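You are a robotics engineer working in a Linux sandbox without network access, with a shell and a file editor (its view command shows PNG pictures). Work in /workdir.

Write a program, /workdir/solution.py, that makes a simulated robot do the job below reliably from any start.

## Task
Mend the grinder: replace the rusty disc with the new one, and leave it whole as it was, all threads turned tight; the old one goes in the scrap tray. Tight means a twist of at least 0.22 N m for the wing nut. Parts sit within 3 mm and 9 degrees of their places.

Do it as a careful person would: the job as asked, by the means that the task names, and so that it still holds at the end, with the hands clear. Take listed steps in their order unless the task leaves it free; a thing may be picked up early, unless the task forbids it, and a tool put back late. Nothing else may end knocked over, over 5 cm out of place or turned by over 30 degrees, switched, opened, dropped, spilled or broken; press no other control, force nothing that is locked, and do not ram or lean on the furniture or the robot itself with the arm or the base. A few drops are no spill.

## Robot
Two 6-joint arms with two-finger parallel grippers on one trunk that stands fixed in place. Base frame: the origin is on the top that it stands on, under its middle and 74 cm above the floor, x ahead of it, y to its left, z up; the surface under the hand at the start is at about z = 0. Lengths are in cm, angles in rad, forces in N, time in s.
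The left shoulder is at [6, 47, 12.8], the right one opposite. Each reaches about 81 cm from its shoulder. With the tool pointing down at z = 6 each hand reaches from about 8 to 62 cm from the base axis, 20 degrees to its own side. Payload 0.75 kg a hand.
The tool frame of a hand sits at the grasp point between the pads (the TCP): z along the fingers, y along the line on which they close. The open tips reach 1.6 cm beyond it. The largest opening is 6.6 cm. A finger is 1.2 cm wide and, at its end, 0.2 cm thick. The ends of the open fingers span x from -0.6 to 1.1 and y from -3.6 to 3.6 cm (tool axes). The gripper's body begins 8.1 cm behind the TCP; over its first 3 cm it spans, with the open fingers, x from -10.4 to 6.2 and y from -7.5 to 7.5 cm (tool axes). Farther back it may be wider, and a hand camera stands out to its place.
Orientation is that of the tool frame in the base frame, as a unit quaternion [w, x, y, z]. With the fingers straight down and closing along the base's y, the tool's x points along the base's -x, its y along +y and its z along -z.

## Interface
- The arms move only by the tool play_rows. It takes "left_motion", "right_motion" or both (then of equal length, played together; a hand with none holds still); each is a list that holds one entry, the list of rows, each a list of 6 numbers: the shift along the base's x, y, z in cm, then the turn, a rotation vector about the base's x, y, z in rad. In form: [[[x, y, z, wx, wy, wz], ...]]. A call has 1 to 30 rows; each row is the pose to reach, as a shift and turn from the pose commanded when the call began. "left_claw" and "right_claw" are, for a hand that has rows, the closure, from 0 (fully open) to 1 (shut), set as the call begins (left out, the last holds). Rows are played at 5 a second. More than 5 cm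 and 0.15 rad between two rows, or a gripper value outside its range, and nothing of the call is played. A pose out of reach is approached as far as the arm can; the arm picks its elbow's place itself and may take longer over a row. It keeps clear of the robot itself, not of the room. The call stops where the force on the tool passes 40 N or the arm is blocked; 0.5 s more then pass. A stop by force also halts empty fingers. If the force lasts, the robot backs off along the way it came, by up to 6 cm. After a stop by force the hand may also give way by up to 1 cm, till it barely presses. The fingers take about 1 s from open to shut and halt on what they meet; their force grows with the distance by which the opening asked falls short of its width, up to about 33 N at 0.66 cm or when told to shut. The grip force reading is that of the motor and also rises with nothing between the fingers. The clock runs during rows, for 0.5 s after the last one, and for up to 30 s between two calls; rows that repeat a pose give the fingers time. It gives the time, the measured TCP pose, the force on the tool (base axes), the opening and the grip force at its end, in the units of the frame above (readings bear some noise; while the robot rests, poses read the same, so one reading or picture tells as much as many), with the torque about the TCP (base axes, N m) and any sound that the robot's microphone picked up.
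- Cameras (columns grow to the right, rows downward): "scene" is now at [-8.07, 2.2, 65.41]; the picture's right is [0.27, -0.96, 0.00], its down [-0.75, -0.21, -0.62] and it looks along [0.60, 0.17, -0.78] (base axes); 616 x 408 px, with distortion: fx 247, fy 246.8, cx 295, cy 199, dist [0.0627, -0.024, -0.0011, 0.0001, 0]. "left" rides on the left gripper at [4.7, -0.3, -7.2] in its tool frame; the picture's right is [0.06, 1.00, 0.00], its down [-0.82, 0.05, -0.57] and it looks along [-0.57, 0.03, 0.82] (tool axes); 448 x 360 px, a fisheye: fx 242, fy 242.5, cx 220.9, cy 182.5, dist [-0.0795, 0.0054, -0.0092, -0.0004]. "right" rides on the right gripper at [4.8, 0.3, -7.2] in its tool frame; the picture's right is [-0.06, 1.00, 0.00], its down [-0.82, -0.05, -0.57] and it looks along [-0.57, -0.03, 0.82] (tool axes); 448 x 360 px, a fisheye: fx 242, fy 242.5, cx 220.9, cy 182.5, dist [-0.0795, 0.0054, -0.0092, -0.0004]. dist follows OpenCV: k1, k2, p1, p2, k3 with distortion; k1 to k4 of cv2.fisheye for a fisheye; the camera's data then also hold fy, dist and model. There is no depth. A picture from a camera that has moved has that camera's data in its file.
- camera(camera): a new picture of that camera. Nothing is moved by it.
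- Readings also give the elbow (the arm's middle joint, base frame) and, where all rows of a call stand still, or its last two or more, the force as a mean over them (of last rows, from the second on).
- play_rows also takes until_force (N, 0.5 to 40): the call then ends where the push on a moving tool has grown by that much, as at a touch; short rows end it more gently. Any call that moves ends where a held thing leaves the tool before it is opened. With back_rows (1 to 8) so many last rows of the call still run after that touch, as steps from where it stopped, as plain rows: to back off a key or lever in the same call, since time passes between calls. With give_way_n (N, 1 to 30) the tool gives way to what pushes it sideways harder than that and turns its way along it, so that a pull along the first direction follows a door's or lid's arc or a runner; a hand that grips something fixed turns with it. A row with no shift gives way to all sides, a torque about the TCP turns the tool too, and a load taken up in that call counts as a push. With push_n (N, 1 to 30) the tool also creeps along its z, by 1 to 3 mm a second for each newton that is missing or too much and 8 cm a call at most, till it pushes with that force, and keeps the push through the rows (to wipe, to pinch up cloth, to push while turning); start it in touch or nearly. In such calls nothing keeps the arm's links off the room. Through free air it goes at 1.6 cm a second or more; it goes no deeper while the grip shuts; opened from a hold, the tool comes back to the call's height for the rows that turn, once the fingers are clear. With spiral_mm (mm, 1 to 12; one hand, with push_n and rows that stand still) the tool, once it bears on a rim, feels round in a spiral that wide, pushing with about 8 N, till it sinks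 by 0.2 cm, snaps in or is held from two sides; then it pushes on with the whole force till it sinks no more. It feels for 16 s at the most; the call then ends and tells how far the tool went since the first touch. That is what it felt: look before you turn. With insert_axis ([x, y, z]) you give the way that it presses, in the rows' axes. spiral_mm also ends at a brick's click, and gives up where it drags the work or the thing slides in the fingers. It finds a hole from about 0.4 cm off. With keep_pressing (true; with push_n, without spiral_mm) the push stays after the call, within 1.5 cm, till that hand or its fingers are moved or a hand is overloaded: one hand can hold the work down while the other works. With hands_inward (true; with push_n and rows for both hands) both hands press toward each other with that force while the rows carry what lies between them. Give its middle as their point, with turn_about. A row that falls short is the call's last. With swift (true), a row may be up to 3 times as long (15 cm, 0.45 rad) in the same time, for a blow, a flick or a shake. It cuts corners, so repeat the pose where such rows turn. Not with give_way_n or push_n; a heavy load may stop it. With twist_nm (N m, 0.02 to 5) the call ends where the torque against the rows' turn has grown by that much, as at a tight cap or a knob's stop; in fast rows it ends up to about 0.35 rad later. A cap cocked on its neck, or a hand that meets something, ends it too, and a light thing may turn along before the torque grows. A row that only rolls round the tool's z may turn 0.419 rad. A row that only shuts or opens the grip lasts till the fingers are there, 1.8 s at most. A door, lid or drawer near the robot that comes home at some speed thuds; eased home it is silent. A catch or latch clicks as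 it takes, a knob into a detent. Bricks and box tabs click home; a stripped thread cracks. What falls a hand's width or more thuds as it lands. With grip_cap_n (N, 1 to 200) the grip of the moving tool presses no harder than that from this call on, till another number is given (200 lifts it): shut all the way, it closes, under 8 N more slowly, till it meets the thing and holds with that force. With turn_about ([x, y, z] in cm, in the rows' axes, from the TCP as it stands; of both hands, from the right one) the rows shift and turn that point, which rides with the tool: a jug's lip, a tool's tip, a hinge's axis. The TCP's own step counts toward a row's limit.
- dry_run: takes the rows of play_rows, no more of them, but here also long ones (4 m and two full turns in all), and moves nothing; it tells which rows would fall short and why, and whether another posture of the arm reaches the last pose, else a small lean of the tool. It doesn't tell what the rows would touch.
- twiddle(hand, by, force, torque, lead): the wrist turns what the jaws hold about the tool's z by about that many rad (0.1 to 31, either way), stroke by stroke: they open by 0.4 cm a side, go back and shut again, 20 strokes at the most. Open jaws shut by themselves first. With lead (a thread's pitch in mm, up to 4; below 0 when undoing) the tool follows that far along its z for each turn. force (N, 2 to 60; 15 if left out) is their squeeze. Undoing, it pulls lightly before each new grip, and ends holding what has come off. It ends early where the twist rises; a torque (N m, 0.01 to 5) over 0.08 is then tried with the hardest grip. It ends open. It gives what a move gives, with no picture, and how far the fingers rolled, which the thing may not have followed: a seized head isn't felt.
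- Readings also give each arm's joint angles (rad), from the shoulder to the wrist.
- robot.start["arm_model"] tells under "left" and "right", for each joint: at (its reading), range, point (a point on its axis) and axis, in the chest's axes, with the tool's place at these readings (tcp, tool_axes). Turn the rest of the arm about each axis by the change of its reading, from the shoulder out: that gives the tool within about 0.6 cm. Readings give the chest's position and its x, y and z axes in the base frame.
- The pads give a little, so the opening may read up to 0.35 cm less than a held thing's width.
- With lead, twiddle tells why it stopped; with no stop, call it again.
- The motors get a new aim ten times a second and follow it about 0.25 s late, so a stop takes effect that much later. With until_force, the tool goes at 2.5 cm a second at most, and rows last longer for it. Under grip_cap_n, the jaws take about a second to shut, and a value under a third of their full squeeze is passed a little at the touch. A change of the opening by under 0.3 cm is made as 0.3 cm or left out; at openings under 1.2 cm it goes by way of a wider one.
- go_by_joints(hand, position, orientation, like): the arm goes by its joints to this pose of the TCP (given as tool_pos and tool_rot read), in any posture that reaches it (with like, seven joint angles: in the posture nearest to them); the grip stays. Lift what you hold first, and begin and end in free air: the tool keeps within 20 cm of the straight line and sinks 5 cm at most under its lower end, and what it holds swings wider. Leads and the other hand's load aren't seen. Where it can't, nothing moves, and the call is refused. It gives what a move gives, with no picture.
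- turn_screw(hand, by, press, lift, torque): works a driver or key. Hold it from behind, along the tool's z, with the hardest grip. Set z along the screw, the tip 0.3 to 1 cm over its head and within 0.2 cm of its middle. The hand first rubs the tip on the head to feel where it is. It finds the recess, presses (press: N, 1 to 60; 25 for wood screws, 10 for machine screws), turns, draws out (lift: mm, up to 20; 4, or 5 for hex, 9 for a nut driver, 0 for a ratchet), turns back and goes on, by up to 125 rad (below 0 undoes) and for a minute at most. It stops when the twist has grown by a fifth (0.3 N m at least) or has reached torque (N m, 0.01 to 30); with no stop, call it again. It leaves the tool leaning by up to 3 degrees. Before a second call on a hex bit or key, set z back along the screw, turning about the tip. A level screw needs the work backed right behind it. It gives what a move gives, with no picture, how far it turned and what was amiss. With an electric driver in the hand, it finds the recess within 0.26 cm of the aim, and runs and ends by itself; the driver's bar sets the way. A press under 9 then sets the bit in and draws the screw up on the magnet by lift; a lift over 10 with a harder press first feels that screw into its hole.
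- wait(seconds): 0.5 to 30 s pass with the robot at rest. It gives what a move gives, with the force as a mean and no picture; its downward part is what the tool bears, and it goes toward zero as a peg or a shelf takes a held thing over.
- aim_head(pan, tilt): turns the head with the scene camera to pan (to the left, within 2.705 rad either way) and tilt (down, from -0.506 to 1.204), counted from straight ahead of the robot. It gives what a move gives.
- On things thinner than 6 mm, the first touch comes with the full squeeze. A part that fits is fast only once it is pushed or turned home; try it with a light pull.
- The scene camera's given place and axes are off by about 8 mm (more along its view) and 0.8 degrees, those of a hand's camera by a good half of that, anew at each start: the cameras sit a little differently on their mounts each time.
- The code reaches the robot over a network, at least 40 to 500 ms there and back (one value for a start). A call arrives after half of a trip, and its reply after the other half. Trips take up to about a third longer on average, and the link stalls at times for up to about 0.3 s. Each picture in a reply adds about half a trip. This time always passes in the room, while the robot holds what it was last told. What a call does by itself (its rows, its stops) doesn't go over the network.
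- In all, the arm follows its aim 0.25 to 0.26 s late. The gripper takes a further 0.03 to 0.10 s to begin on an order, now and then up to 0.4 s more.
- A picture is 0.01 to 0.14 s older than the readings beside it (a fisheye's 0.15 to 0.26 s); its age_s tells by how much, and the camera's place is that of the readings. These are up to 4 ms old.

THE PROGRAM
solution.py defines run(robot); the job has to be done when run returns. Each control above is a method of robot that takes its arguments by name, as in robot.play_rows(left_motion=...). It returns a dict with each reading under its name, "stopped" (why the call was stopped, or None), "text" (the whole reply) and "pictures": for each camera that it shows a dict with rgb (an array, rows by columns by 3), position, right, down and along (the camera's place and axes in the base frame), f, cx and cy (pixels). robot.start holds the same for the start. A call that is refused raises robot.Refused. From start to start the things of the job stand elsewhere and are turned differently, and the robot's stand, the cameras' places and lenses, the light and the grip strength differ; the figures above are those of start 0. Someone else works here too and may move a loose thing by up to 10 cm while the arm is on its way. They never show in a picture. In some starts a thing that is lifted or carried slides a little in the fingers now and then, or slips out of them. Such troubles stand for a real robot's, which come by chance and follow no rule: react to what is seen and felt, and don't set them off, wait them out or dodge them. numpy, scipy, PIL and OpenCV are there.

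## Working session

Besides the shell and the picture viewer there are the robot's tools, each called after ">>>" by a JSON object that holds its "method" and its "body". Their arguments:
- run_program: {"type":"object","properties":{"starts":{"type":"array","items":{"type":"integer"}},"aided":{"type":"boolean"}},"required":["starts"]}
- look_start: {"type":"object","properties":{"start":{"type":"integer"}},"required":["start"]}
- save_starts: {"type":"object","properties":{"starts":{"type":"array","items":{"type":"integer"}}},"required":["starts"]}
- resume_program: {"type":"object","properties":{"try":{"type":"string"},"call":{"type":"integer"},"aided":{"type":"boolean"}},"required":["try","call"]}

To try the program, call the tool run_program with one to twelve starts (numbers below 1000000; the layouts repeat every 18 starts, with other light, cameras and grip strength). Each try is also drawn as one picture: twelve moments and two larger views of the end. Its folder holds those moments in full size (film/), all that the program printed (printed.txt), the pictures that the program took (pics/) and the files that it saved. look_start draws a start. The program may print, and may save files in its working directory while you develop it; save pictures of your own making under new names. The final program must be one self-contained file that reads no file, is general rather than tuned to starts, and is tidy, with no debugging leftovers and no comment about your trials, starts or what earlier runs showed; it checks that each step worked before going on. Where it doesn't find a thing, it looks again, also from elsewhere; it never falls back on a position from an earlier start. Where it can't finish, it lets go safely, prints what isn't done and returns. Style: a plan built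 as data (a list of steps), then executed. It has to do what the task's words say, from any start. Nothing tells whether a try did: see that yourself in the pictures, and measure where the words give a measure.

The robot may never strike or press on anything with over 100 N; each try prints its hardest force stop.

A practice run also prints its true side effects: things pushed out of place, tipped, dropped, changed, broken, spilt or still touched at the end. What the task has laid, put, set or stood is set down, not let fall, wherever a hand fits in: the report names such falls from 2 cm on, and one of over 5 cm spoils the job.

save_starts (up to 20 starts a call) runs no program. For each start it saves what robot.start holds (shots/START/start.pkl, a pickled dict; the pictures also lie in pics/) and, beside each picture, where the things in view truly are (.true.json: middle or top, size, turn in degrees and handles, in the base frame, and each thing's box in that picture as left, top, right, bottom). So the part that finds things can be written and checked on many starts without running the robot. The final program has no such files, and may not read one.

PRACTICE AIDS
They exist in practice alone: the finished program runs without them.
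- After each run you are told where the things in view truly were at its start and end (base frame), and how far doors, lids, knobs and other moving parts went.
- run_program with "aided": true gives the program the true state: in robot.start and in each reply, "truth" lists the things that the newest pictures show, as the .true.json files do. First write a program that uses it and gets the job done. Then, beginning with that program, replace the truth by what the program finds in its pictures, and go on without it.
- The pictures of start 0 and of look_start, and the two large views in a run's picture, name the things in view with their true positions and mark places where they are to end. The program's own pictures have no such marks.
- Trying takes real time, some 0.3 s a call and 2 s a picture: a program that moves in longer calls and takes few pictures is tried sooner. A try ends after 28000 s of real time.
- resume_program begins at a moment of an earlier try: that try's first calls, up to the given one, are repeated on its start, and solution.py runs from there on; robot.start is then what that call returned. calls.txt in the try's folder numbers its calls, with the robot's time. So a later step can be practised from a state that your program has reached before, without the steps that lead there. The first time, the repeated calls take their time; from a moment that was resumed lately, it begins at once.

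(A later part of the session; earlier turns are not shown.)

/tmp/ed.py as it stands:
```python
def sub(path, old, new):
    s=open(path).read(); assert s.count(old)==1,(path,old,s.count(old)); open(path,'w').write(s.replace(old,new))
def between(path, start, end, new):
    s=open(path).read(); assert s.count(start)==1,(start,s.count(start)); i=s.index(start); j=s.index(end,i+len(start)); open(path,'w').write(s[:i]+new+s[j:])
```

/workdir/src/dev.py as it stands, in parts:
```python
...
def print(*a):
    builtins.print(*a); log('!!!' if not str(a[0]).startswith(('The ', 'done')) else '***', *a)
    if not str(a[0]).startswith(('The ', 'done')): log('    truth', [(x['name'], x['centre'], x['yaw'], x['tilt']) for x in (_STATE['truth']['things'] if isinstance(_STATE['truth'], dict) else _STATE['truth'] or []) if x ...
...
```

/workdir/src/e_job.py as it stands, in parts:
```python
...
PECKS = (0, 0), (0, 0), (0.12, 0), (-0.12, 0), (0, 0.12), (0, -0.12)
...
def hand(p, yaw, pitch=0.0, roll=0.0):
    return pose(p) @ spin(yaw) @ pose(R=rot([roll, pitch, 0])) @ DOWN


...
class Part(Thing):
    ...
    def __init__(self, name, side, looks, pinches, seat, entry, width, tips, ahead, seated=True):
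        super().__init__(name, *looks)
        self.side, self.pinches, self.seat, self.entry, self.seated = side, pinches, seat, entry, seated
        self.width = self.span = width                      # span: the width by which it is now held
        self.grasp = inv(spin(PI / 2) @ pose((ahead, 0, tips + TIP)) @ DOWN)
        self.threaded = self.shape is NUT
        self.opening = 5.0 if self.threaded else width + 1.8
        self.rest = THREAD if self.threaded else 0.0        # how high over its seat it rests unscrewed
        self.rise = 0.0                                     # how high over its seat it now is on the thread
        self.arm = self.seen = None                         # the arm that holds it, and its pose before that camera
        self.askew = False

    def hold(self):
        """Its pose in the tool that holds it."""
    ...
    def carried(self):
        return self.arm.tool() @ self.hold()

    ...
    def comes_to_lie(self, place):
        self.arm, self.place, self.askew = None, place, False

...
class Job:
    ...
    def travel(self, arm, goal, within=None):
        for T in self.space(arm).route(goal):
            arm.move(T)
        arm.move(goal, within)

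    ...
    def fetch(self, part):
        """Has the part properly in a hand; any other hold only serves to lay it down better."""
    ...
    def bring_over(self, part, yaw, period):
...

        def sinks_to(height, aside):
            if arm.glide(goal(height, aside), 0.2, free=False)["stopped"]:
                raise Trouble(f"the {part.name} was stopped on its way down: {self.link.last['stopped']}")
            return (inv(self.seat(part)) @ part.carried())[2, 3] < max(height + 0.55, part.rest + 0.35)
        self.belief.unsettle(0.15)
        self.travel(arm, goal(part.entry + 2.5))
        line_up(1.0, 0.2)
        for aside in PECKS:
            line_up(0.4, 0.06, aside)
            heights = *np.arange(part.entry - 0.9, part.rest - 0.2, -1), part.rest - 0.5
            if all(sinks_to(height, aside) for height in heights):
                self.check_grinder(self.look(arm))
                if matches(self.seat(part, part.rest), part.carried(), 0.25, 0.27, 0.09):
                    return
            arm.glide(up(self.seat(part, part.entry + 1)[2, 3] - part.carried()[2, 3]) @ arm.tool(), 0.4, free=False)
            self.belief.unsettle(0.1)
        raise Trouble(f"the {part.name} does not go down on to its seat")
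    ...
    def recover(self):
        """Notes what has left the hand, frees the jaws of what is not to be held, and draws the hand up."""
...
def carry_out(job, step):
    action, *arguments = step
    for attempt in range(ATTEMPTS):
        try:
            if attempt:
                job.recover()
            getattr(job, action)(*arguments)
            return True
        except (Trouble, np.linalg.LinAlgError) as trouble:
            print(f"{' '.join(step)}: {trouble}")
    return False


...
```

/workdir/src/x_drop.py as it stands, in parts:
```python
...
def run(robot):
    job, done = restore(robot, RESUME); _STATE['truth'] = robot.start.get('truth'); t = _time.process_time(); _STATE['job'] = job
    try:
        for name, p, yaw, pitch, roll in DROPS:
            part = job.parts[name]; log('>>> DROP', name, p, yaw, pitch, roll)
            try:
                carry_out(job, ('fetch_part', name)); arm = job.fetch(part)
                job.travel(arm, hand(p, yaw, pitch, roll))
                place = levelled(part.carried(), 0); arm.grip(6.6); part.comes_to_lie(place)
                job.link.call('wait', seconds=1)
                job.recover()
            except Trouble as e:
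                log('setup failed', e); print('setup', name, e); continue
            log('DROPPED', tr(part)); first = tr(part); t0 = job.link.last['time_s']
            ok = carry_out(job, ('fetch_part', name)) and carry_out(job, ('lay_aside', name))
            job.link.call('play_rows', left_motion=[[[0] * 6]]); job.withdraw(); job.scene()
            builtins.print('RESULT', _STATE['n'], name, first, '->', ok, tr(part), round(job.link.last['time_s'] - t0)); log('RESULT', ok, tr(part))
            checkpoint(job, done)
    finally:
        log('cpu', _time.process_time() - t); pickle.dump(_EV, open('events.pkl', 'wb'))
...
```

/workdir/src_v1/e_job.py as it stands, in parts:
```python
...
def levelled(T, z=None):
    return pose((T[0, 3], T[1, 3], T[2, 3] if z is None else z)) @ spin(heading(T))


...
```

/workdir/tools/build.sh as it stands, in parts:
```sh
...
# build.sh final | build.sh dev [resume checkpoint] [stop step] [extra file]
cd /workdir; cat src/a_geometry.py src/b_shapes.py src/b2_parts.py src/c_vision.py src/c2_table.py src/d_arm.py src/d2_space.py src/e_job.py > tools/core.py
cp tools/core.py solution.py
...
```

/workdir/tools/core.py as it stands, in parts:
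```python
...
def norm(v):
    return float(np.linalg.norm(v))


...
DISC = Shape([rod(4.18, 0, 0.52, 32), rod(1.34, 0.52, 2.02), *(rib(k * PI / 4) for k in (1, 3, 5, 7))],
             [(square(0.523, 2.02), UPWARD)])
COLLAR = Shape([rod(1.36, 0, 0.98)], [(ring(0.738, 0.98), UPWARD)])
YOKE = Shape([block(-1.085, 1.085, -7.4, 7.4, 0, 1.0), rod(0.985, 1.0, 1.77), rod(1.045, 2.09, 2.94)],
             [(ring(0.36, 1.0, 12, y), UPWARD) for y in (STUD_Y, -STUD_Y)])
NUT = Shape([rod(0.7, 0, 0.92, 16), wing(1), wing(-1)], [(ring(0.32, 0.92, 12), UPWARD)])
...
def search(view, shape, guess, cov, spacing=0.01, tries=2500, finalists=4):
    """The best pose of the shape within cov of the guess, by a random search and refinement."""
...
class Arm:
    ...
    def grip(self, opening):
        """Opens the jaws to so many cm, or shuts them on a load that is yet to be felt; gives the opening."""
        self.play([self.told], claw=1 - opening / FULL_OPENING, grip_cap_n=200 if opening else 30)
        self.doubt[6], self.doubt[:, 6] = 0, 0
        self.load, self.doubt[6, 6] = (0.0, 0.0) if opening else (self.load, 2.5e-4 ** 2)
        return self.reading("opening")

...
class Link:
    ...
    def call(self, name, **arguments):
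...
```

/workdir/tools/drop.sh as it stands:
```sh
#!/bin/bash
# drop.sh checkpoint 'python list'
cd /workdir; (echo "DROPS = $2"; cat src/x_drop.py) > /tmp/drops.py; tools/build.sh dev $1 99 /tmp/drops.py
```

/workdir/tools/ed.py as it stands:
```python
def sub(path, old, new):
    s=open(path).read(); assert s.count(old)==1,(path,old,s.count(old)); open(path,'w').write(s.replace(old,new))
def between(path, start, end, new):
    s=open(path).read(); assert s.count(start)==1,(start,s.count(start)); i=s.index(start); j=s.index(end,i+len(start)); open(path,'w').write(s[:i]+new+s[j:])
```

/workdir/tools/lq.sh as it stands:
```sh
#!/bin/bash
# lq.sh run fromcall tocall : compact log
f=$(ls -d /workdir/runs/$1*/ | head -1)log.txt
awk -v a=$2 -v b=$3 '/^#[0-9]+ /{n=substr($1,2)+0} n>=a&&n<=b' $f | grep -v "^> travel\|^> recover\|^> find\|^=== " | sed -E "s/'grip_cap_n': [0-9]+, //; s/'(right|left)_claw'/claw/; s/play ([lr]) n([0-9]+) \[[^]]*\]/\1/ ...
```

```bash
cd /workdir && python3 - <<'E'
import glob,re,numpy as np,collections
D=collections.defaultdict(list)
for d in sorted(glob.glob('runs/03[07]_*/')):
    L=open(d+'log.txt').read().split('\n'); ncam=0
    for i,l in enumerate(L):
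        if l.startswith('> bring_over'): name=l[13:].strip(); ncam=0
        if ' camera ' in l: ncam+=1
        if l.startswith('< bring_over'):
            f=next(x for x in L[i::-1] if re.match(r'\s+fit (NUT|DISC|COLLAR|YOKE)',x))
            p=[float(v) for v in re.search(r'\[([^\]]*)\] lean',f)[1].split()]
            tr=eval(l[len('< bring_over None '):].split(')] [')[0]+')]')
            z=max(t[0][2] for t in tr if 'nut' not in name or (t[0][1]>1)==('left' in name))
            D[name.split()[-1]].append('%.2f/%.1f%s'%(p[2],z,'' if ncam==3 else '(%d)'%ncam))
for k,v in D.items(): print(k,' '.join(v))
E
```

```text
disc 12.19/13.2 12.12/13.2 12.14/13.2 12.02/13.2 12.29/13.2 12.17/13.2 12.17/13.2 12.22/13.2 12.30/13.2 12.21/13.2 12.20/13.2 12.20/13.2 12.10/13.2 12.26/13.2 12.12/13.2
collar 14.19/14.7 14.14/14.7 14.16/14.7 14.20/14.7 14.24/14.7 14.14/14.7 14.23/14.7 14.25/14.7 14.32/14.7 14.26/14.7 14.18/14.7 14.24/14.7 14.24/14.7 14.30/14.7 14.29/14.7
yoke 15.36/16.8 15.31/16.8 15.31/16.8 15.38/16.8 15.43/16.8 15.35/16.8 15.35/16.8 15.40/16.8 15.52/16.8 15.31/16.8 15.41/16.8 15.37/16.8 15.35/16.8 15.39/16.8 15.43/16.8
nut 16.88/17.9 16.94/17.9 16.82/17.9 16.95/17.9 16.80/17.9 16.93/17.9 16.86/17.9 16.95/17.9 17.03/17.9 17.05/17.9 16.81/17.9 16.89/17.9 16.80/17.9 17.02/17.9 16.87/17.9 17.00/17.9 16.94/17.9 17.12/17.9 16.83/17.9 17.00/17.9 17.16/18.2 17.12/18.2 16.93/17.9 16.94/17.9 16.87/17.9 16.99/17.9 16.84/17.9 16.97/17.9 16.93/17.9 17.00/17.9 16.92/17.9 16.98/17.9
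```

```bash
cd /workdir && grep -n "DROP\|RESULT\|checkpoint" runs/033_start35/log.txt | cut -c1-120; n=$(grep -n DROPPED runs/033_start35/log.txt | tail -1 | cut -d: -f1); sed -n "$((n-3)),${n}p" runs/033_start35/log.txt | cut -c1-200; grep -n "DROP\|RESULT\|checkpoint" runs/032_start35/log.txt | cut -c1-120
```

```text
1:>>> DROP brass collar (19, -1, 22) 0 0 0
26:>>> DROP right nut (22.8, -4.7, 21) 0 0 0
38:>>> DROP left nut (21, 5, 22) 0 0 0
72:DROPPED [([25.1, 15.1, 0.7], -166.0, 90)]
601:RESULT False [([26.7, 12.3, 0.7], -126.0, 90)]
602:=== checkpoint after step 6 call 514
603:>>> DROP red yoke (20, 7, 22) 0 0 0
633:DROPPED [([12.8, 7.9, 1.7], -64.0, 125)]
982:RESULT False [([8.0, 16.0, 1.1], 91.0, 90)]
983:=== checkpoint after step 6 call 680
#529 t1294 wait r n1 [0.00 0.00 0.00 0.00 0.00 0.00] {'seconds': 1} -> [21.14 -35.79 26.15] lean 0.5 hd -0 F [0.07 0.15 0.19] Tz -0.03 op 0.0 gf 22.9  
> recover 
#530 t1295 play l n1 [0.00 0.00 0.00 0.00 0.00 0.00] {'grip_cap_n': 200, 'left_claw': 0.24} -> [20.20 6.98 22.07] lean 0.2 hd -0 F [-0.81 2.04 -1.92] Tz -0.02 op 5.02 gf 0.1  
DROPPED [([12.8, 7.9, 1.7], -64.0, 125)]
1:>>> DROP brass collar (22.8, -3.6, 20) 0 0 0
35:DROPPED [([22.1, -2.7, 13.3], -146.0, 180)]
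85:RESULT True []
86:=== checkpoint after step 6 call 272
87:>>> DROP right nut (22.8, -4.6, 22) 0 0 0
120:DROPPED []
431:RESULT False []
432:=== checkpoint after step 6 call 379
433:>>> DROP right nut (19, -4.5, 21) 0 0 0
462:>>> DROP left nut (21, 5, 22) 0 0 0
497:DROPPED []
755:RESULT False []
756:=== checkpoint after step 6 call 487
757:>>> DROP red yoke (20, 7, 22) 0 0 0
788:DROPPED []
843:RESULT True []
844:=== checkpoint after step 6 call 529
845:>>> DROP brass collar (19, -1, 22) 0 0 0
879:DROPPED [([13.6, 6.2, 0.5], 55.0, 180)]
1048:RESULT False [([13.6, 6.2, 0.5], 55.0, 180)]
1049:=== checkpoint after step 6 call 616
```

```bash
cd /workdir && python3 - <<'E'
import sys; sys.path.insert(0,'tools')
from ed import *
sub('src/x_drop.py',"""                carry_out(job, ('fetch_part', name)); arm = job.fetch(part)
                job.travel(arm, hand(p, yaw, pitch, roll))
                place = levelled(part.carried(), 0); arm.grip(6.6); part.comes_to_lie(place)
                job.link.call('wait', seconds=1)
                job.recover()
""","""                if p is not None:
                    carry_out(job, ('fetch_part', name)); arm = job.fetch(part)
                    job.travel(arm, hand(p, yaw, pitch, roll))
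                    place = levelled(part.carried(), 0); arm.grip(6.6); part.comes_to_lie(place)
                    job.link.call('wait', seconds=1)
                    job.recover()
""")
sub('src/e_job.py',"        self.askew = False\n\n    def hold","        self.askew, self.pecks = False, itertools.cycle(PECKS)\n\n    def hold")
sub('src/e_job.py',"        for aside in PECKS:\n","        for aside in itertools.islice(part.pecks, len(PECKS)):\n")
sub('src/e_job.py',"except (Trouble, np.linalg.LinAlgError) as trouble","except (Trouble, ValueError) as trouble")
E
tools/drop.sh 033_start35/cp_680.pkl '[("red yoke",None,0,0,0),("left nut",None,0,0,0)]'; tail -2 runs/033_start35/calls.txt | cut -c1-100
```

```text
679 1766.8 s play_rows
680 1766.9 s camera
```

>>> {"method": "resume_program", "body": {"try": "033_start35", "call": 680, "aided": true}}

```text
start 35: the program ran to its end; ended at 3121 s after 353 calls; force stops 7, the hardest at 57 N; side effects: none; picture: runs/039_start35/film.png
truly, at the start (base frame, cm): new disc middle [34.2, -18.8, 1.9], turned -10.0 degrees; brass collar middle [22.8, 1.0, 14.7], turned -90.0 degrees; red yoke middle [22.8, 1.0, 16.8], turned -90.0 degrees; wing nut middle [22.8, 7.2, 17.3], turned -90.0 degrees; wing nut middle [22.8, -5.2, 17.3], turned -90.0 degrees; rusty disc middle [22.8, 1.0, 13.2], turned -90.0 degrees; mill scrap top [29.4, 31.6, 0.4], turned -108.0 degrees; masa grinder middle [20.0, 1.0, 8.6], turned -90.0 degrees; spares board middle [30.5, -20.4, 0.5], turned -59.0 degrees; scrap tray middle [29.4, 31.6, 1.1], turned -108.0 degrees; masa grinder leaflet middle [55.2, 40.7, 13.3], turned -92.0 degrees
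truly, at the end (base frame, cm): new disc middle [34.2, -18.8, 1.9], turned -10.0 degrees; brass collar middle [51.8, -35.5, 1.1], turned 156.0 degrees; red yoke middle [15.6, 17.7, 1.5], turned -25.0 degrees; wing nut middle [27.9, 16.0, 0.6], turned 92.0 degrees; wing nut middle [12.9, -15.5, 1.0], turned -21.0 degrees; rusty disc middle [22.8, 1.0, 13.2], turned -90.0 degrees; mill scrap top [29.4, 31.6, 0.4], turned -108.0 degrees; scrap tray middle [29.4, 31.6, 1.1], turned -108.0 degrees; spares board middle [30.5, -20.4, 0.5], turned -59.0 degrees; masa grinder leaflet middle [55.2, 40.7, 13.3], turned -92.0 degrees; masa grinder middle [20.0, 1.0, 8.6], turned -90.0 degrees; pink t-shirt middle [58.5, -37.5, 3.0], its own corners (two of the hem, then the upper outer ends) [[49.2, -39.9, 0.7], [57.9, -41.7, 0.2], [66.6, -44.6, 0.2], [54.7, -28.2, 0.1]], the middle of its top edge [67.5, -34.1, 1.5], 22% lying open
fetch_part red yoke: the red yoke is no longer where it was
RESULT 811 red yoke [([19.8, 12.3, 3.3], -107.0, 95)] -> True [([12.5, 17.5, 1.7], 2.0, 13)] 675
fetch_part left nut: the left arm was stopped: stopped in row 5 (left hand): the force on the tool passed its limit at 46 N (the readings are from after the stop); the commanded pose is now the measured one
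fetch_part left nut: the jaws could not get round the left nut where it lay
fetch_part left nut: the left arm was stopped: stopped in row 4 (left hand): the force on the tool passed its limit at 43 N (the readings are from after the stop); the commanded pose is now the measured one
fetch_part left nut: the left arm was stopped: stopped in row 4 (left hand): the force on the tool passed its limit at 57 N (the readings are from after the stop); the commanded pose is now the measured one
fetch_part left nut: the left nut is no longer where it was
fetch_part left nut: the left arm was stopped: stopped in row 5 (left hand): the force on the tool passed its limit at 40 N (the readings are from after the stop); the commanded pose is now the measured one
fetch_part left nut: the left arm was stopped: stopped in row 3 (left hand): the force on the tool passed its limit at 42 N (the readings are from after the stop); the commanded pose is now the measured one
fetch_part left nut: the left nut does not lie as it was put
fetch_part left nut: the left nut does not lie as it was put
fetch_part left nut: the left nut does not lie as it was put
RESULT 1033 left nut [([10.5, 14.7, 0.7], 75.0, 94)] -> False [([27.9, 16.0, 0.6], 92.0, 114)] 679
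```

```bash
cd /workdir && W=150 tools/lq.sh 039 680 812 | grep -v "best(" | grep -v "^ fit joined\|camera scene" | awk '/^#[0-9]+ [lr] ->/ && !/stopped/ {next} {print}' | cut -c1-130 | awk 'BEGIN{k=0} /^ fit/{s=$4+0; if(s<0.42){k++; next}} {if(k){printf "(%d low)\n",k; k=0}; print}' | head -150
```

```text
#683 camera left
(8 low)
> examine red yoke 
#689 camera left
(1 low)
 fit YOKE score 0.42 n 258 strain 10.0 [21.31 12.70 -1.14] lean 1.6 hd -15
 fit YOKE score 0.45 n 361 strain 24.8 [21.33 14.71 2.63] lean 87.5 hd -16
 fit YOKE score 0.56 n 430 strain 39.5 [21.54 12.03 3.23] lean 86.8 hd 164
 fit YOKE score 0.54 n 182 strain 1.3 [21.43 15.38 3.39] lean 0.1 hd -15
 fit YOKE score 0.54 n 199 strain 2.0 [20.90 13.49 3.46] lean 0.6 hd -15
 fit YOKE score 0.55 n 159 strain 0.1 [21.58 15.88 3.26] lean 16.6 hd 162
 fit YOKE score 0.58 n 178 strain 2.4 [21.13 14.47 3.68] lean 16.7 hd 162
#694 camera left
 fit YOKE score 0.48 n 303 strain 17.0 [20.67 13.35 3.79] lean 16.8 hd 162
(2 low)
 fit YOKE score 0.57 n 305 strain 12.4 [20.20 12.49 0.99] lean 86.0 hd -19
 fit YOKE score 0.56 n 306 strain 14.9 [20.20 12.49 0.98] lean 86.1 hd -19
 fit YOKE score 0.55 n 227 strain 8.8 [20.22 12.45 2.56] lean 3.0 hd -19
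 fit YOKE score 0.51 n 248 strain 11.9 [20.41 12.98 2.59] lean 3.1 hd 161
 fit YOKE score 0.52 n 283 strain 8.5 [20.43 12.83 3.49] lean 16.8 hd 162
 fit YOKE score 0.52 n 284 strain 9.3 [20.43 12.86 3.39] lean 17.2 hd 162
#699 camera left
(5 low)
 fit YOKE score 0.42 n 239 strain 3.2 [21.71 12.04 3.42] lean 1.5 hd -16
 fit YOKE score 0.43 n 215 strain 9.8 [21.05 9.75 3.48] lean 2.2 hd -16
(1 low)
 fit YOKE score 0.43 n 257 strain 13.2 [21.68 12.00 3.29] lean 17.0 hd 163
(2 low)
 fit YOKE score 0.56 n 359 strain 13.4 [21.58 12.05 3.31] lean 84.3 hd 164
 fit YOKE score 0.53 n 294 strain 11.9 [21.48 11.24 3.04] lean 81.7 hd 163
 fit YOKE score 0.44 n 189 strain 15.6 [20.74 8.91 3.93] lean 16.5 hd 167
 fit YOKE score 0.44 n 165 strain 3.2 [21.35 11.03 3.37] lean 14.1 hd 166
 fit YOKE score 0.48 n 259 strain 2.8 [21.51 11.59 3.60] lean 7.6 hd 164
 fit YOKE score 0.48 n 262 strain 2.7 [21.54 11.72 3.60] lean 8.1 hd 164
> examine red yoke 
#704 camera right
(16 low)
#708 camera left
> examine red yoke 
#711 camera left
(2 low)
 fit YOKE score 0.49 n 308 strain 13.4 [20.89 12.02 1.72] lean 86.6 hd -14
 fit YOKE score 0.49 n 309 strain 13.2 [20.91 12.03 1.66] lean 86.6 hd -14
 fit YOKE score 0.44 n 314 strain 13.2 [21.61 11.65 3.58] lean 3.7 hd -14
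(1 low)
 fit YOKE score 0.48 n 356 strain 17.8 [21.86 12.26 3.15] lean 18.0 hd 162
 fit YOKE score 0.47 n 369 strain 13.6 [21.89 12.50 3.31] lean 17.7 hd 162
(2 low)
 fit YOKE score 0.59 n 395 strain 4.4 [22.05 11.89 2.02] lean 76.2 hd 164
 fit YOKE score 0.58 n 397 strain 3.9 [22.07 11.88 1.94] lean 76.3 hd 165
 fit YOKE score 0.55 n 273 strain 2.9 [21.98 11.95 2.71] lean 14.3 hd -15
 fit YOKE score 0.51 n 299 strain 3.1 [22.14 12.57 2.69] lean 14.3 hd -15
 fit YOKE score 0.55 n 308 strain 3.1 [22.07 12.49 2.87] lean 20.2 hd 163
 fit YOKE score 0.55 n 312 strain 3.1 [22.12 12.65 2.83] lean 22.0 hd 162
#715 camera left
(4 low)
 fit YOKE score 0.55 n 310 strain 36.9 [21.32 11.70 3.06] lean 85.8 hd 157
(3 low)
 fit YOKE score 0.53 n 256 strain 76.9 [19.54 11.62 2.55] lean 19.0 hd 162
 fit YOKE score 0.64 n 168 strain 14.5 [19.61 11.95 -1.63] lean 19.5 hd -19
 fit YOKE score 0.65 n 182 strain 11.0 [19.37 11.10 -1.27] lean 20.9 hd 162
 fit YOKE score 0.70 n 353 strain 7.6 [19.68 12.06 1.96] lean 76.7 hd -19
 fit YOKE score 0.72 n 345 strain 8.7 [20.59 11.71 1.74] lean 76.6 hd 161
 fit YOKE score 0.67 n 223 strain 3.2 [20.30 13.01 3.17] lean 15.1 hd -24
 fit YOKE score 0.67 n 216 strain 3.1 [20.03 12.39 3.11] lean 15.0 hd -24
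 fit YOKE score 0.68 n 255 strain 4.2 [20.24 13.29 2.48] lean 25.6 hd 163
 fit YOKE score 0.68 n 240 strain 3.7 [19.87 12.12 2.92] lean 15.4 hd 159
#719 camera left
(3 low)
 fit YOKE score 0.45 n 338 strain 8.0 [22.02 11.78 1.36] lean 86.9 hd 166
 fit YOKE score 0.45 n 310 strain 11.0 [21.26 12.85 1.22] lean 86.9 hd -14
(1 low)
 fit YOKE score 0.44 n 353 strain 15.2 [21.81 11.72 3.09] lean 3.9 hd 166
(1 low)
 fit YOKE score 0.55 n 384 strain 105.9 [22.03 12.37 3.18] lean 20.7 hd 162
 fit YOKE score 0.48 n 246 strain 14.2 [22.46 11.42 0.51] lean 14.4 hd -13
 fit YOKE score 0.53 n 200 strain 12.4 [22.37 10.70 0.20] lean 14.3 hd 167
 fit YOKE score 0.70 n 483 strain 9.9 [21.97 11.96 2.58] lean 76.2 hd 162
 fit YOKE score 0.64 n 366 strain 11.7 [22.01 11.95 2.59] lean 74.1 hd 162
 fit YOKE score 0.59 n 398 strain 17.2 [22.04 12.95 3.61] lean 18.7 hd -17
 fit YOKE score 0.61 n 220 strain 9.5 [22.12 11.87 2.30] lean 14.2 hd -14
 fit YOKE score 0.65 n 360 strain 17.9 [21.37 10.63 4.02] lean 17.1 hd 164
 fit YOKE score 0.64 n 380 strain 5.0 [22.03 12.42 3.15] lean 22.8 hd 162
#722 camera left
> examine red yoke 
#724 camera left
(2 low)
 fit YOKE score 0.48 n 340 strain 10.4 [22.03 11.76 1.81] lean 87.0 hd 168
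 fit YOKE score 0.43 n 322 strain 10.6 [21.33 12.75 1.30] lean 87.2 hd -13
(6 low)
 fit YOKE score 0.62 n 339 strain 5.8 [22.37 11.95 1.81] lean 72.7 hd 165
 fit YOKE score 0.59 n 341 strain 11.8 [21.82 14.03 1.57] lean 72.6 hd -17
 fit YOKE score 0.59 n 230 strain 7.1 [22.39 12.29 2.22] lean 19.7 hd -15
 fit YOKE score 0.54 n 221 strain 8.9 [22.39 12.41 2.28] lean 19.6 hd 170
 fit YOKE score 0.58 n 259 strain 5.4 [22.17 13.05 3.42] lean 29.5 hd 160
 fit YOKE score 0.58 n 254 strain 9.6 [22.76 13.63 1.98] lean 32.6 hd 158
#728 camera left
(2 low)
 fit YOKE score 0.42 n 280 strain 14.8 [19.74 11.87 -1.21] lean 2.7 hd -24
 fit YOKE score 0.46 n 353 strain 9.2 [19.88 11.99 1.91] lean 87.9 hd -23
 fit YOKE score 0.56 n 320 strain 31.3 [21.32 11.68 3.00] lean 86.5 hd 157
(2 low)
 fit YOKE score 0.56 n 224 strain 49.3 [20.33 12.25 0.85] lean 16.8 hd 162
(1 low)
 fit YOKE score 0.66 n 177 strain 10.9 [19.95 12.82 -1.28] lean 21.3 hd -19
 fit YOKE score 0.66 n 185 strain 9.3 [19.50 11.47 -0.88] lean 20.6 hd -19
 fit YOKE score 0.70 n 364 strain 9.8 [20.08 13.57 1.66] lean 70.2 hd -19
 fit YOKE score 0.75 n 352 strain 8.5 [20.52 11.85 1.53] lean 74.5 hd 161
 fit YOKE score 0.67 n 239 strain 16.2 [20.37 13.48 2.77] lean 15.4 hd -23
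 fit YOKE score 0.68 n 221 strain 7.3 [20.06 12.64 2.92] lean 17.1 hd 155
 fit YOKE score 0.86 n 191 strain 38.8 [19.74 11.17 0.37] lean 21.7 hd 162
 fit YOKE score 0.67 n 255 strain 4.2 [19.90 12.45 2.64] lean 20.7 hd 161
#733 camera left
 fit YOKE score 0.62 n 270 strain 3.7 [19.72 11.36 3.23] lean 21.1 hd 161
> choose_grip red yoke 
#734 l {claw: 0.4} -> [19.32 12.79 7.91] lean 0.1 hd 172 F [0.77 -1.14 -0.36] op 3.91 
#739 camera left
(1 low)
!!! fetch_part red yoke: the red yoke is no longer where it was
 truth [('red yoke', [19.8, 12.3, 3.3], -107.0, 95)]
#741 l {claw: 0.24} -> [20.48 13.69 10.34] lean 0.0 hd 67 F [0.16 0.42 -0.15] op 5.02 
> pick_up red yoke
> examine red yoke 
#743 camera left
(1 low)
 fit YOKE score 0.47 n 239 strain 14.2 [24.17 15.74 -0.52] lean 0.7 hd 163
 fit YOKE score 0.50 n 368 strain 24.2 [21.51 11.88 2.96] lean 88.9 hd 161
 fit YOKE score 0.49 n 303 strain 10.1 [23.03 12.39 0.39] lean 87.1 hd 163
 fit YOKE score 0.50 n 193 strain 6.1 [20.50 11.76 2.63] lean 0.5 hd -17
 fit YOKE score 0.53 n 282 strain 3.1 [22.91 12.35 3.01] lean 1.2 hd 163
 fit YOKE score 0.42 n 241 strain 0.5 [20.86 13.24 3.38] lean 16.9 hd 162
 fit YOKE score 0.55 n 251 strain 11.7 [22.84 12.08 3.08] lean 16.7 hd -16
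(2 low)
 fit YOKE score 0.64 n 353 strain 14.7 [21.54 11.88 3.13] lean 88.1 hd 162
 fit YOKE score 0.61 n 509 strain 19.0 [21.67 12.51 3.09] lean 88.1 hd 162
 fit YOKE score 0.44 n 238 strain 2.9 [20.67 12.35 2.56] lean 7.6 hd -17
 fit YOKE score 0.51 n 261 strain 2.8 [23.96 15.84 3.12] lean 9.3 hd 163
 fit YOKE score 0.50 n 301 strain 3.4 [21.46 15.03 2.61] lean 25.8 hd 161
 fit YOKE score 0.65 n 223 strain 7.3 [22.53 11.03 2.89] lean 13.6 hd -16
#748 camera left
(3 low)
 fit YOKE score 0.42 n 333 strain 19.8 [20.99 12.16 1.15] lean 86.3 hd -15
 fit YOKE score 0.47 n 382 strain 11.7 [21.90 11.86 1.44] lean 86.4 hd 164
(1 low)
 fit YOKE score 0.42 n 288 strain 8.4 [21.86 11.84 2.72] lean 0.1 hd -16
 fit YOKE score 0.45 n 351 strain 0.5 [22.01 12.46 2.85] lean 16.8 hd 162
 fit YOKE score 0.46 n 350 strain 0.1 [21.98 12.44 3.01] lean 16.8 hd 162
(2 low)
 fit YOKE score 0.50 n 354 strain 9.3 [20.85 12.24 2.13] lean 85.4 hd -17
 fit YOKE score 0.50 n 405 strain 2.2 [21.88 11.95 1.71] lean 86.1 hd 163
```

View /workdir/runs/039_start35/film.png

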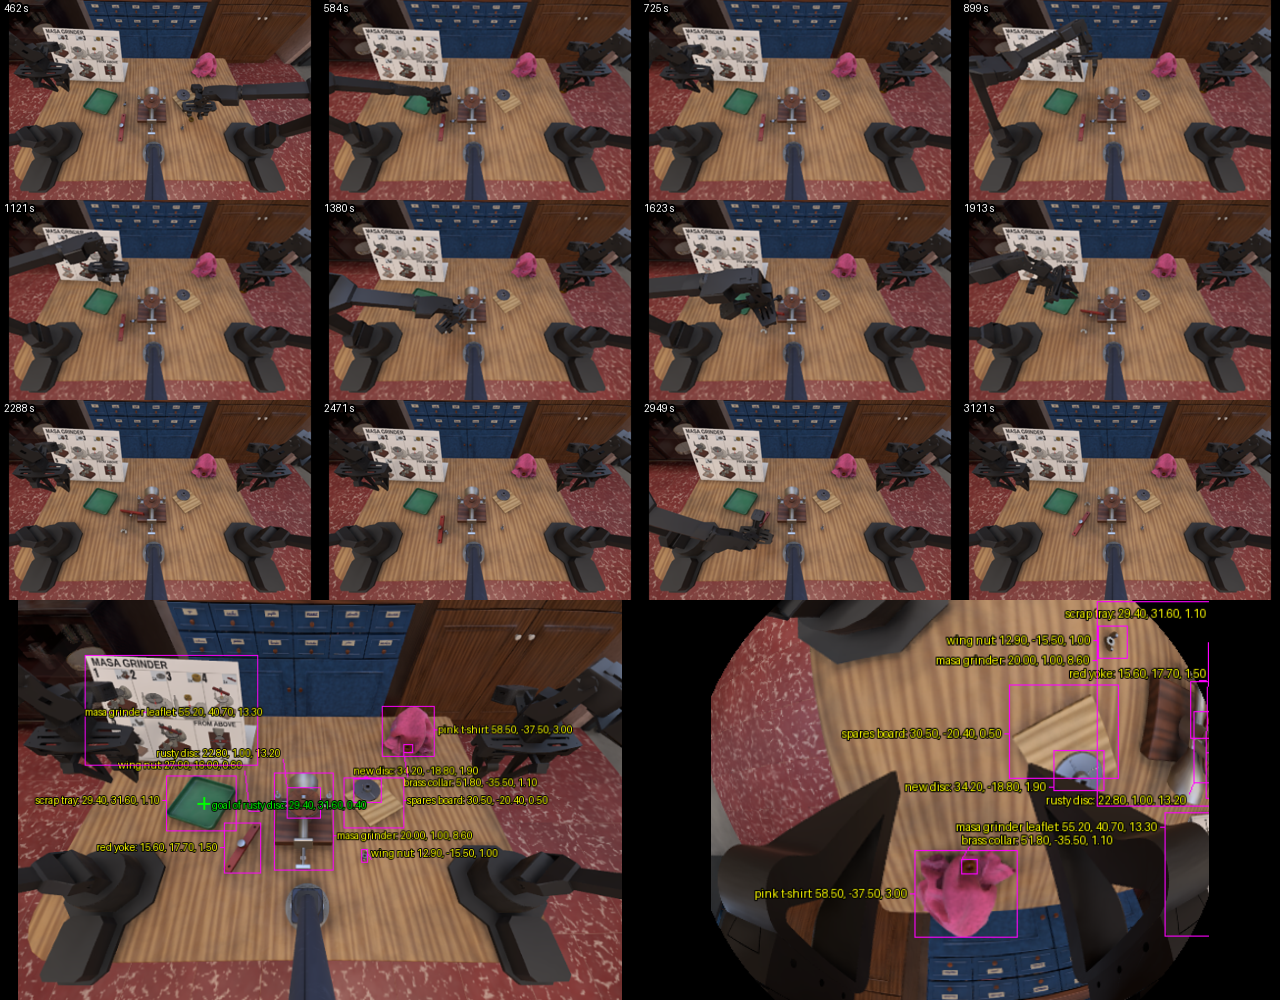

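```bash
cd /workdir && W=170 tools/lq.sh 039 765 1033 | grep -v "best(\|^ fit\|camera" | awk '{l[NR]=$0} END{for(i=1;i<=NR;i++){ if(l[i]~/^[<>!D] ?/||l[i]~/truth|stopped|RESULT/|| l[i+1]~/passed its limit/|| l[i+2]~/passed its limit/) print l[i]}}' | sed -E 's/\[\(\[20.0, 1.0, 8.6.*//; s/, \(\[12.9, -15.5, 1.0\], -21.0, 0\)//; s/stopped in row.*limit/STOP/; s/stopped in row.*changed.*/touch/' | grep -v "^> examine\|^> pick_up\|^> free_spot\|^> let_go\|^> take" | cut -c1-140
```

```text
< take None [([20.0, 13.2, 3.9], -109.0, 95)] 
< free_spot [13.00 17.00 0.00] lean 0.0 hd -0 [([20.0, 13.2, 3.9], -109.0, 95)] 
> set_down red yoke 
#776 l {'until_force': 5} -> [14.05 16.94 4.26] lean 31.7 hd 1 F [1.30 -0.50 0.10] op 2.09 touch
< let_go [([12.8, 16.4, 1.5], -72.0, 0)] 
> choose_grip red yoke 
< take None [([12.3, 16.6, 4.1], -72.0, 1)] 
< free_spot [13.00 17.00 0.00] lean 0.0 hd -0 [([12.3, 16.6, 4.1], -72.0, 1)] 
> set_down red yoke 
#803 l {'until_force': 5} -> [13.74 17.35 2.87] lean 1.6 hd 0 F [0.30 1.00 -1.00] op 1.94 touch
< let_go [([12.5, 17.5, 1.7], 2.0, 13)] 
RESULT True [([12.5, 17.5, 1.7], 2.0, 13)]
>>> DROP left nut None 0 0 0
DROPPED [([10.5, 14.7, 0.7], 75.0, 94)]
> choose_grip left nut 
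#850 l -> [10.66 14.69 2.74] lean 18.1 hd -16 F [-3.70 7.60 25.30] op 5.36 
#851 l -> [10.69 14.61 2.77] lean 18.2 hd -17 F [-3.80 6.30 30.50] op 5.32 
#852 l -> [10.68 14.56 2.82] lean 18.4 hd -17 F [-1.60 1.20 7.70] op 5.28 STOP at 46 N (the readings are from after the st
!!! fetch_part left nut: the left arm was stopped: STOP at 46 N (the readings are from after the stop)
 truth [('wing nut', [10.7, 14.1, 0.7], 75.0, 94), ('wing nut', [12.9, -15.5, 1.0], -21.0, 0)]
> choose_grip left nut 
> push_out left nut 
#865 l {'until_force': 12} -> [11.66 12.00 1.41] lean 0.1 hd -0 F [0.40 2.00 2.60] op 0.0 touch
!!! fetch_part left nut: the jaws could not get round the left nut where it lay
 truth [('wing nut', [10.8, 18.5, 0.7], 51.0, 95), ('wing nut', [12.9, -15.5, 1.0], -21.0, 0)]
> choose_grip left nut 
#874 l {claw: 0.21} -> [11.42 19.74 8.11] lean 0.2 hd 46 F [-0.07 1.06 -0.06] op 5.28 
#875 l -> [11.11 19.83 4.57] lean 17.2 hd -45 F [0.50 -2.40 2.20] op 5.32 
#877 l -> [11.26 19.45 4.55] lean 19.0 hd -46 F [-0.70 0.00 5.40] op 5.28 STOP at 43 N (the readings are from after the st
!!! fetch_part left nut: the left arm was stopped: STOP at 43 N (the readings are from after the stop)
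 truth [('wing nut', [11.0, 18.9, 0.7], 44.0, 96), ('wing nut', [12.9, -15.5, 1.0], -21.0, 0)]
> choose_grip left nut 
#884 l {claw: 0.21} -> [11.65 18.95 7.96] lean 0.5 hd 46 F [0.74 -2.23 -0.38] op 5.28 
#885 l -> [11.60 19.31 4.63] lean 0.0 hd -47 F [-0.80 1.30 4.00] op 5.32 
#887 l -> [11.70 19.14 4.62] lean 0.8 hd -46 F [0.00 1.30 6.30] op 5.32 STOP at 57 N (the readings are from after the stop
!!! fetch_part left nut: the left arm was stopped: STOP at 57 N (the readings are from after the stop)
 truth [('wing nut', [11.1, 18.6, 0.7], 43.0, 95), ('wing nut', [12.9, -15.5, 1.0], -21.0, 0)]
> choose_grip left nut 
!!! fetch_part left nut: the left nut is no longer where it was
 truth [('wing nut', [11.4, 18.1, 0.7], 40.0, 96), ('wing nut', [12.9, -15.5, 1.0], -21.0, 0)]
> choose_grip left nut 
#913 l -> [11.83 18.65 4.52] lean 17.5 hd -49 F [-0.30 -0.80 -0.60] op 5.28 
#915 l -> [11.72 18.62 2.79] lean 17.1 hd -49 F [-0.60 0.00 5.90] op 5.32 
#917 l -> [11.83 18.10 2.80] lean 19.1 hd -50 F [-0.70 1.00 4.20] op 5.09 STOP at 40 N (the readings are from after the st
!!! fetch_part left nut: the left arm was stopped: STOP at 40 N (the readings are from after the stop)
 truth [('wing nut', [11.4, 17.4, 0.7], 40.0, 96), ('wing nut', [12.9, -15.5, 1.0], -21.0, 0)]
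> choose_grip left nut 
#941 l -> [11.61 17.49 2.62] lean 30.4 hd -50 F [-1.30 5.20 24.10] op 5.09 
#942 l -> [11.61 17.48 2.61] lean 30.3 hd -50 F [-1.60 7.40 31.40] op 5.13 
#943 l -> [11.60 17.47 2.64] lean 30.4 hd -49 F [-1.60 4.40 8.40] op 5.09 STOP at 42 N (the readings are from after the st
!!! fetch_part left nut: the left arm was stopped: STOP at 42 N (the readings are from after the stop)
 truth [('wing nut', [11.1, 15.4, 0.6], 75.0, 114), ('wing nut', [12.9, -15.5, 1.0], -21.0, 0)]
> choose_grip left nut 
< take None [([11.0, 15.2, 1.5], 75.0, 114)] 
< free_spot [29.00 16.00 0.00] lean 0.0 hd -0 [([11.0, 15.2, 1.5], 75.0, 114)] 
> set_down left nut 
#965 l {'until_force': 5} -> [29.50 16.01 1.88] lean 37.5 hd -0 F [-1.80 1.60 -0.30] op 3.46 touch
< let_go [([26.5, 15.5, 0.6], 106.0, 114)] 
!!! fetch_part left nut: the left nut does not lie as it was put
 truth [('wing nut', [26.5, 15.5, 0.6], 106.0, 114), ('wing nut', [12.9, -15.5, 1.0], -21.0, 0)]
> choose_grip left nut 
< take None [([26.5, 15.6, 1.7], 106.0, 113)] 
< free_spot [9.00 13.00 0.00] lean 0.0 hd -0 [([26.5, 15.6, 1.7], 106.0, 113)] 
> set_down left nut 
#999 l {'until_force': 5} -> [9.15 13.63 1.36] lean 37.6 hd 46 F [-0.30 -2.80 0.20] op 3.46 touch
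< let_go [([7.9, 12.5, 0.6], 137.0, 114)] 
!!! fetch_part left nut: the left nut does not lie as it was put
 truth [('wing nut', [7.9, 12.5, 0.6], 137.0, 114), ('wing nut', [12.9, -15.5, 1.0], -21.0, 0)]
> choose_grip left nut 
< take None [([7.9, 12.3, 1.7], 137.0, 114)] 
< free_spot [29.00 16.00 0.00] lean 0.0 hd -0 [([7.9, 12.3, 1.7], 137.0, 114)] 
> set_down left nut 
#1025 l {'until_force': 5} -> [29.73 15.94 1.42] lean 37.6 hd -0 F [-0.20 -0.30 -0.70] op 3.46 touch
< let_go [([27.9, 16.0, 0.6], 92.0, 114)] 
!!! fetch_part left nut: the left nut does not lie as it was put
 truth [('wing nut', [27.9, 16.0, 0.6], 92.0, 114), ('wing nut', [12.9, -15.5, 1.0], -21.0, 0)]
RESULT False [([27.9, 16.0, 0.6], 92.0, 114)]
```

```bash
cd /workdir && W=150 tools/lq.sh 039 990 1004 | grep -v "best(\|fit joined" | sed -E 's/\[\(\[20.0, 1.0, 8.6.*//' | head -40; python3 - <<'E'
import glob,re,numpy as np
F=[]
for d in sorted(glob.glob('runs/037_*/')):
    for l in open(d+'log.txt'):
        m=re.search(r"^#(\d+) .* play ([lr]) n(\d+) \[[^]]*\]  -> .* F \[([^]]*)\]",l)
        if m: F.append((np.linalg.norm([float(x) for x in m[4].split()]),d[-4:-1],m[1]))
F.sort(reverse=True); print(len(F),[(round(f,1),a,b) for f,a,b in F[:25]])
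E
```

```text
#990 l -> [27.07 15.66 1.46] lean 0.2 hd 15 F [1.50 -1.00 -1.50] op 5.05 
#991 l -> [27.02 15.68 1.47] lean 0.2 hd 15 F [-0.50 -0.70 -2.50] op 5.05 
> take left nut 
#992 l {claw: 1.0} -> [26.97 15.70 1.47] lean 0.2 hd 15 F [-0.49 0.63 -0.30] op 3.46 
#993 l {'until_force': 18} -> [27.00 15.68 2.56] lean 0.2 hd 15 F [-1.20 0.50 -0.80] op 3.46 
< take None [([26.5, 15.6, 1.7], 106.0, 113), ([12.9, -15.5, 1.0], -21.0, 0)] 
> free_spot left nut
#994 camera scene
< free_spot [9.00 13.00 0.00] lean 0.0 hd -0 [([26.5, 15.6, 1.7], 106.0, 113), ([12.9, -15.5, 1.0], -21.0, 0)] 
> set_down left nut 
#995 l -> [27.03 15.75 23.05] lean 0.4 hd 15 F [0.30 -0.90 -0.40] op 3.46 
#996 l -> [9.61 13.43 23.14] lean 36.9 hd 46 F [0.90 -2.10 1.20] op 3.46 
#997 l -> [9.17 13.59 3.68] lean 37.4 hd 46 F [0.00 0.60 -0.60] op 3.46 
#998 camera left
 fit NUT score 0.71 n 343 strain 1.2 [9.34 13.79 2.65] lean 75.9 hd -134
#999 l {'until_force': 5} -> [9.15 13.63 1.36] lean 37.6 hd 46 F [-0.30 -2.80 0.20] op 3.46 stopped in row 12  force on the tool changed by as much as
> let_go left nut
#1000 l -> [9.20 13.79 1.42] lean 37.1 hd 46 F [0.62 -1.23 -2.97] op 3.46 
#1001 l {claw: 0.3} -> [9.19 13.82 1.47] lean 37.1 hd 46 F [-0.19 -0.52 -2.54] op 4.64 
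#1002 l -> [10.82 15.13 4.73] lean 37.2 hd 46 F [0.50 -2.40 -1.20] op 4.64 
#1003 camera left
< let_go [([7.9, 12.5, 0.6], 137.0, 114), ([12.9, -15.5, 1.0], -21.0, 0)] 
 fit NUT score 0.36 n 283 strain 6.4 [8.63 13.18 0.03] lean 1.1 hd -119
!!! fetch_part left nut: the left nut does not lie as it was put
 truth [('wing nut', [7.9, 12.5, 0.6], 137.0, 114), ('wing nut', [12.9, -15.5, 1.0], -21.0, 0)]
#1004 l -> [12.57 17.04 8.03] lean 37.1 hd 45 F [0.80 -1.20 -0.50] op 4.64 
2668 [(np.float64(15.2), 't38', '470'), (np.float64(14.5), 't43', '368'), (np.float64(14.0), 't48', '460'), (np.float64(13.9), 't37', '484'), (np.float64(13.8), 't45', '464'), (np.float64(13.5), 't40', '460'), (np.float64(13.5), 't44', '509'), (np.float64(13.5), 't41', '460'), (np.float64(13.4), 't45', '165'), (np.float64(13.4), 't37', '164'), (np.float64(13.3), 't45', '373'), (np.float64(13.3), 't37', '392'), (np.float64(13.2), 't38', '376'), (np.float64(13.1), 't47', '441'), (np.float64(13.0), 't47', '155'), (np.float64(12.9), 't48', '171'), (np.float64(12.9), 't42', '417'), (np.float64(12.9), 't39', '80'), (np.float64(12.8), 't47', '357'), (np.float64(12.8), 't48', '80'), (np.float64(12.8), 't42', '507'), (np.float64(12.6), 't43', '461'), (np.float64(12.3), 't41', '78'), (np.float64(12.3), 't39', '263'), (np.float64(12.0), 't44', '164')]
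```

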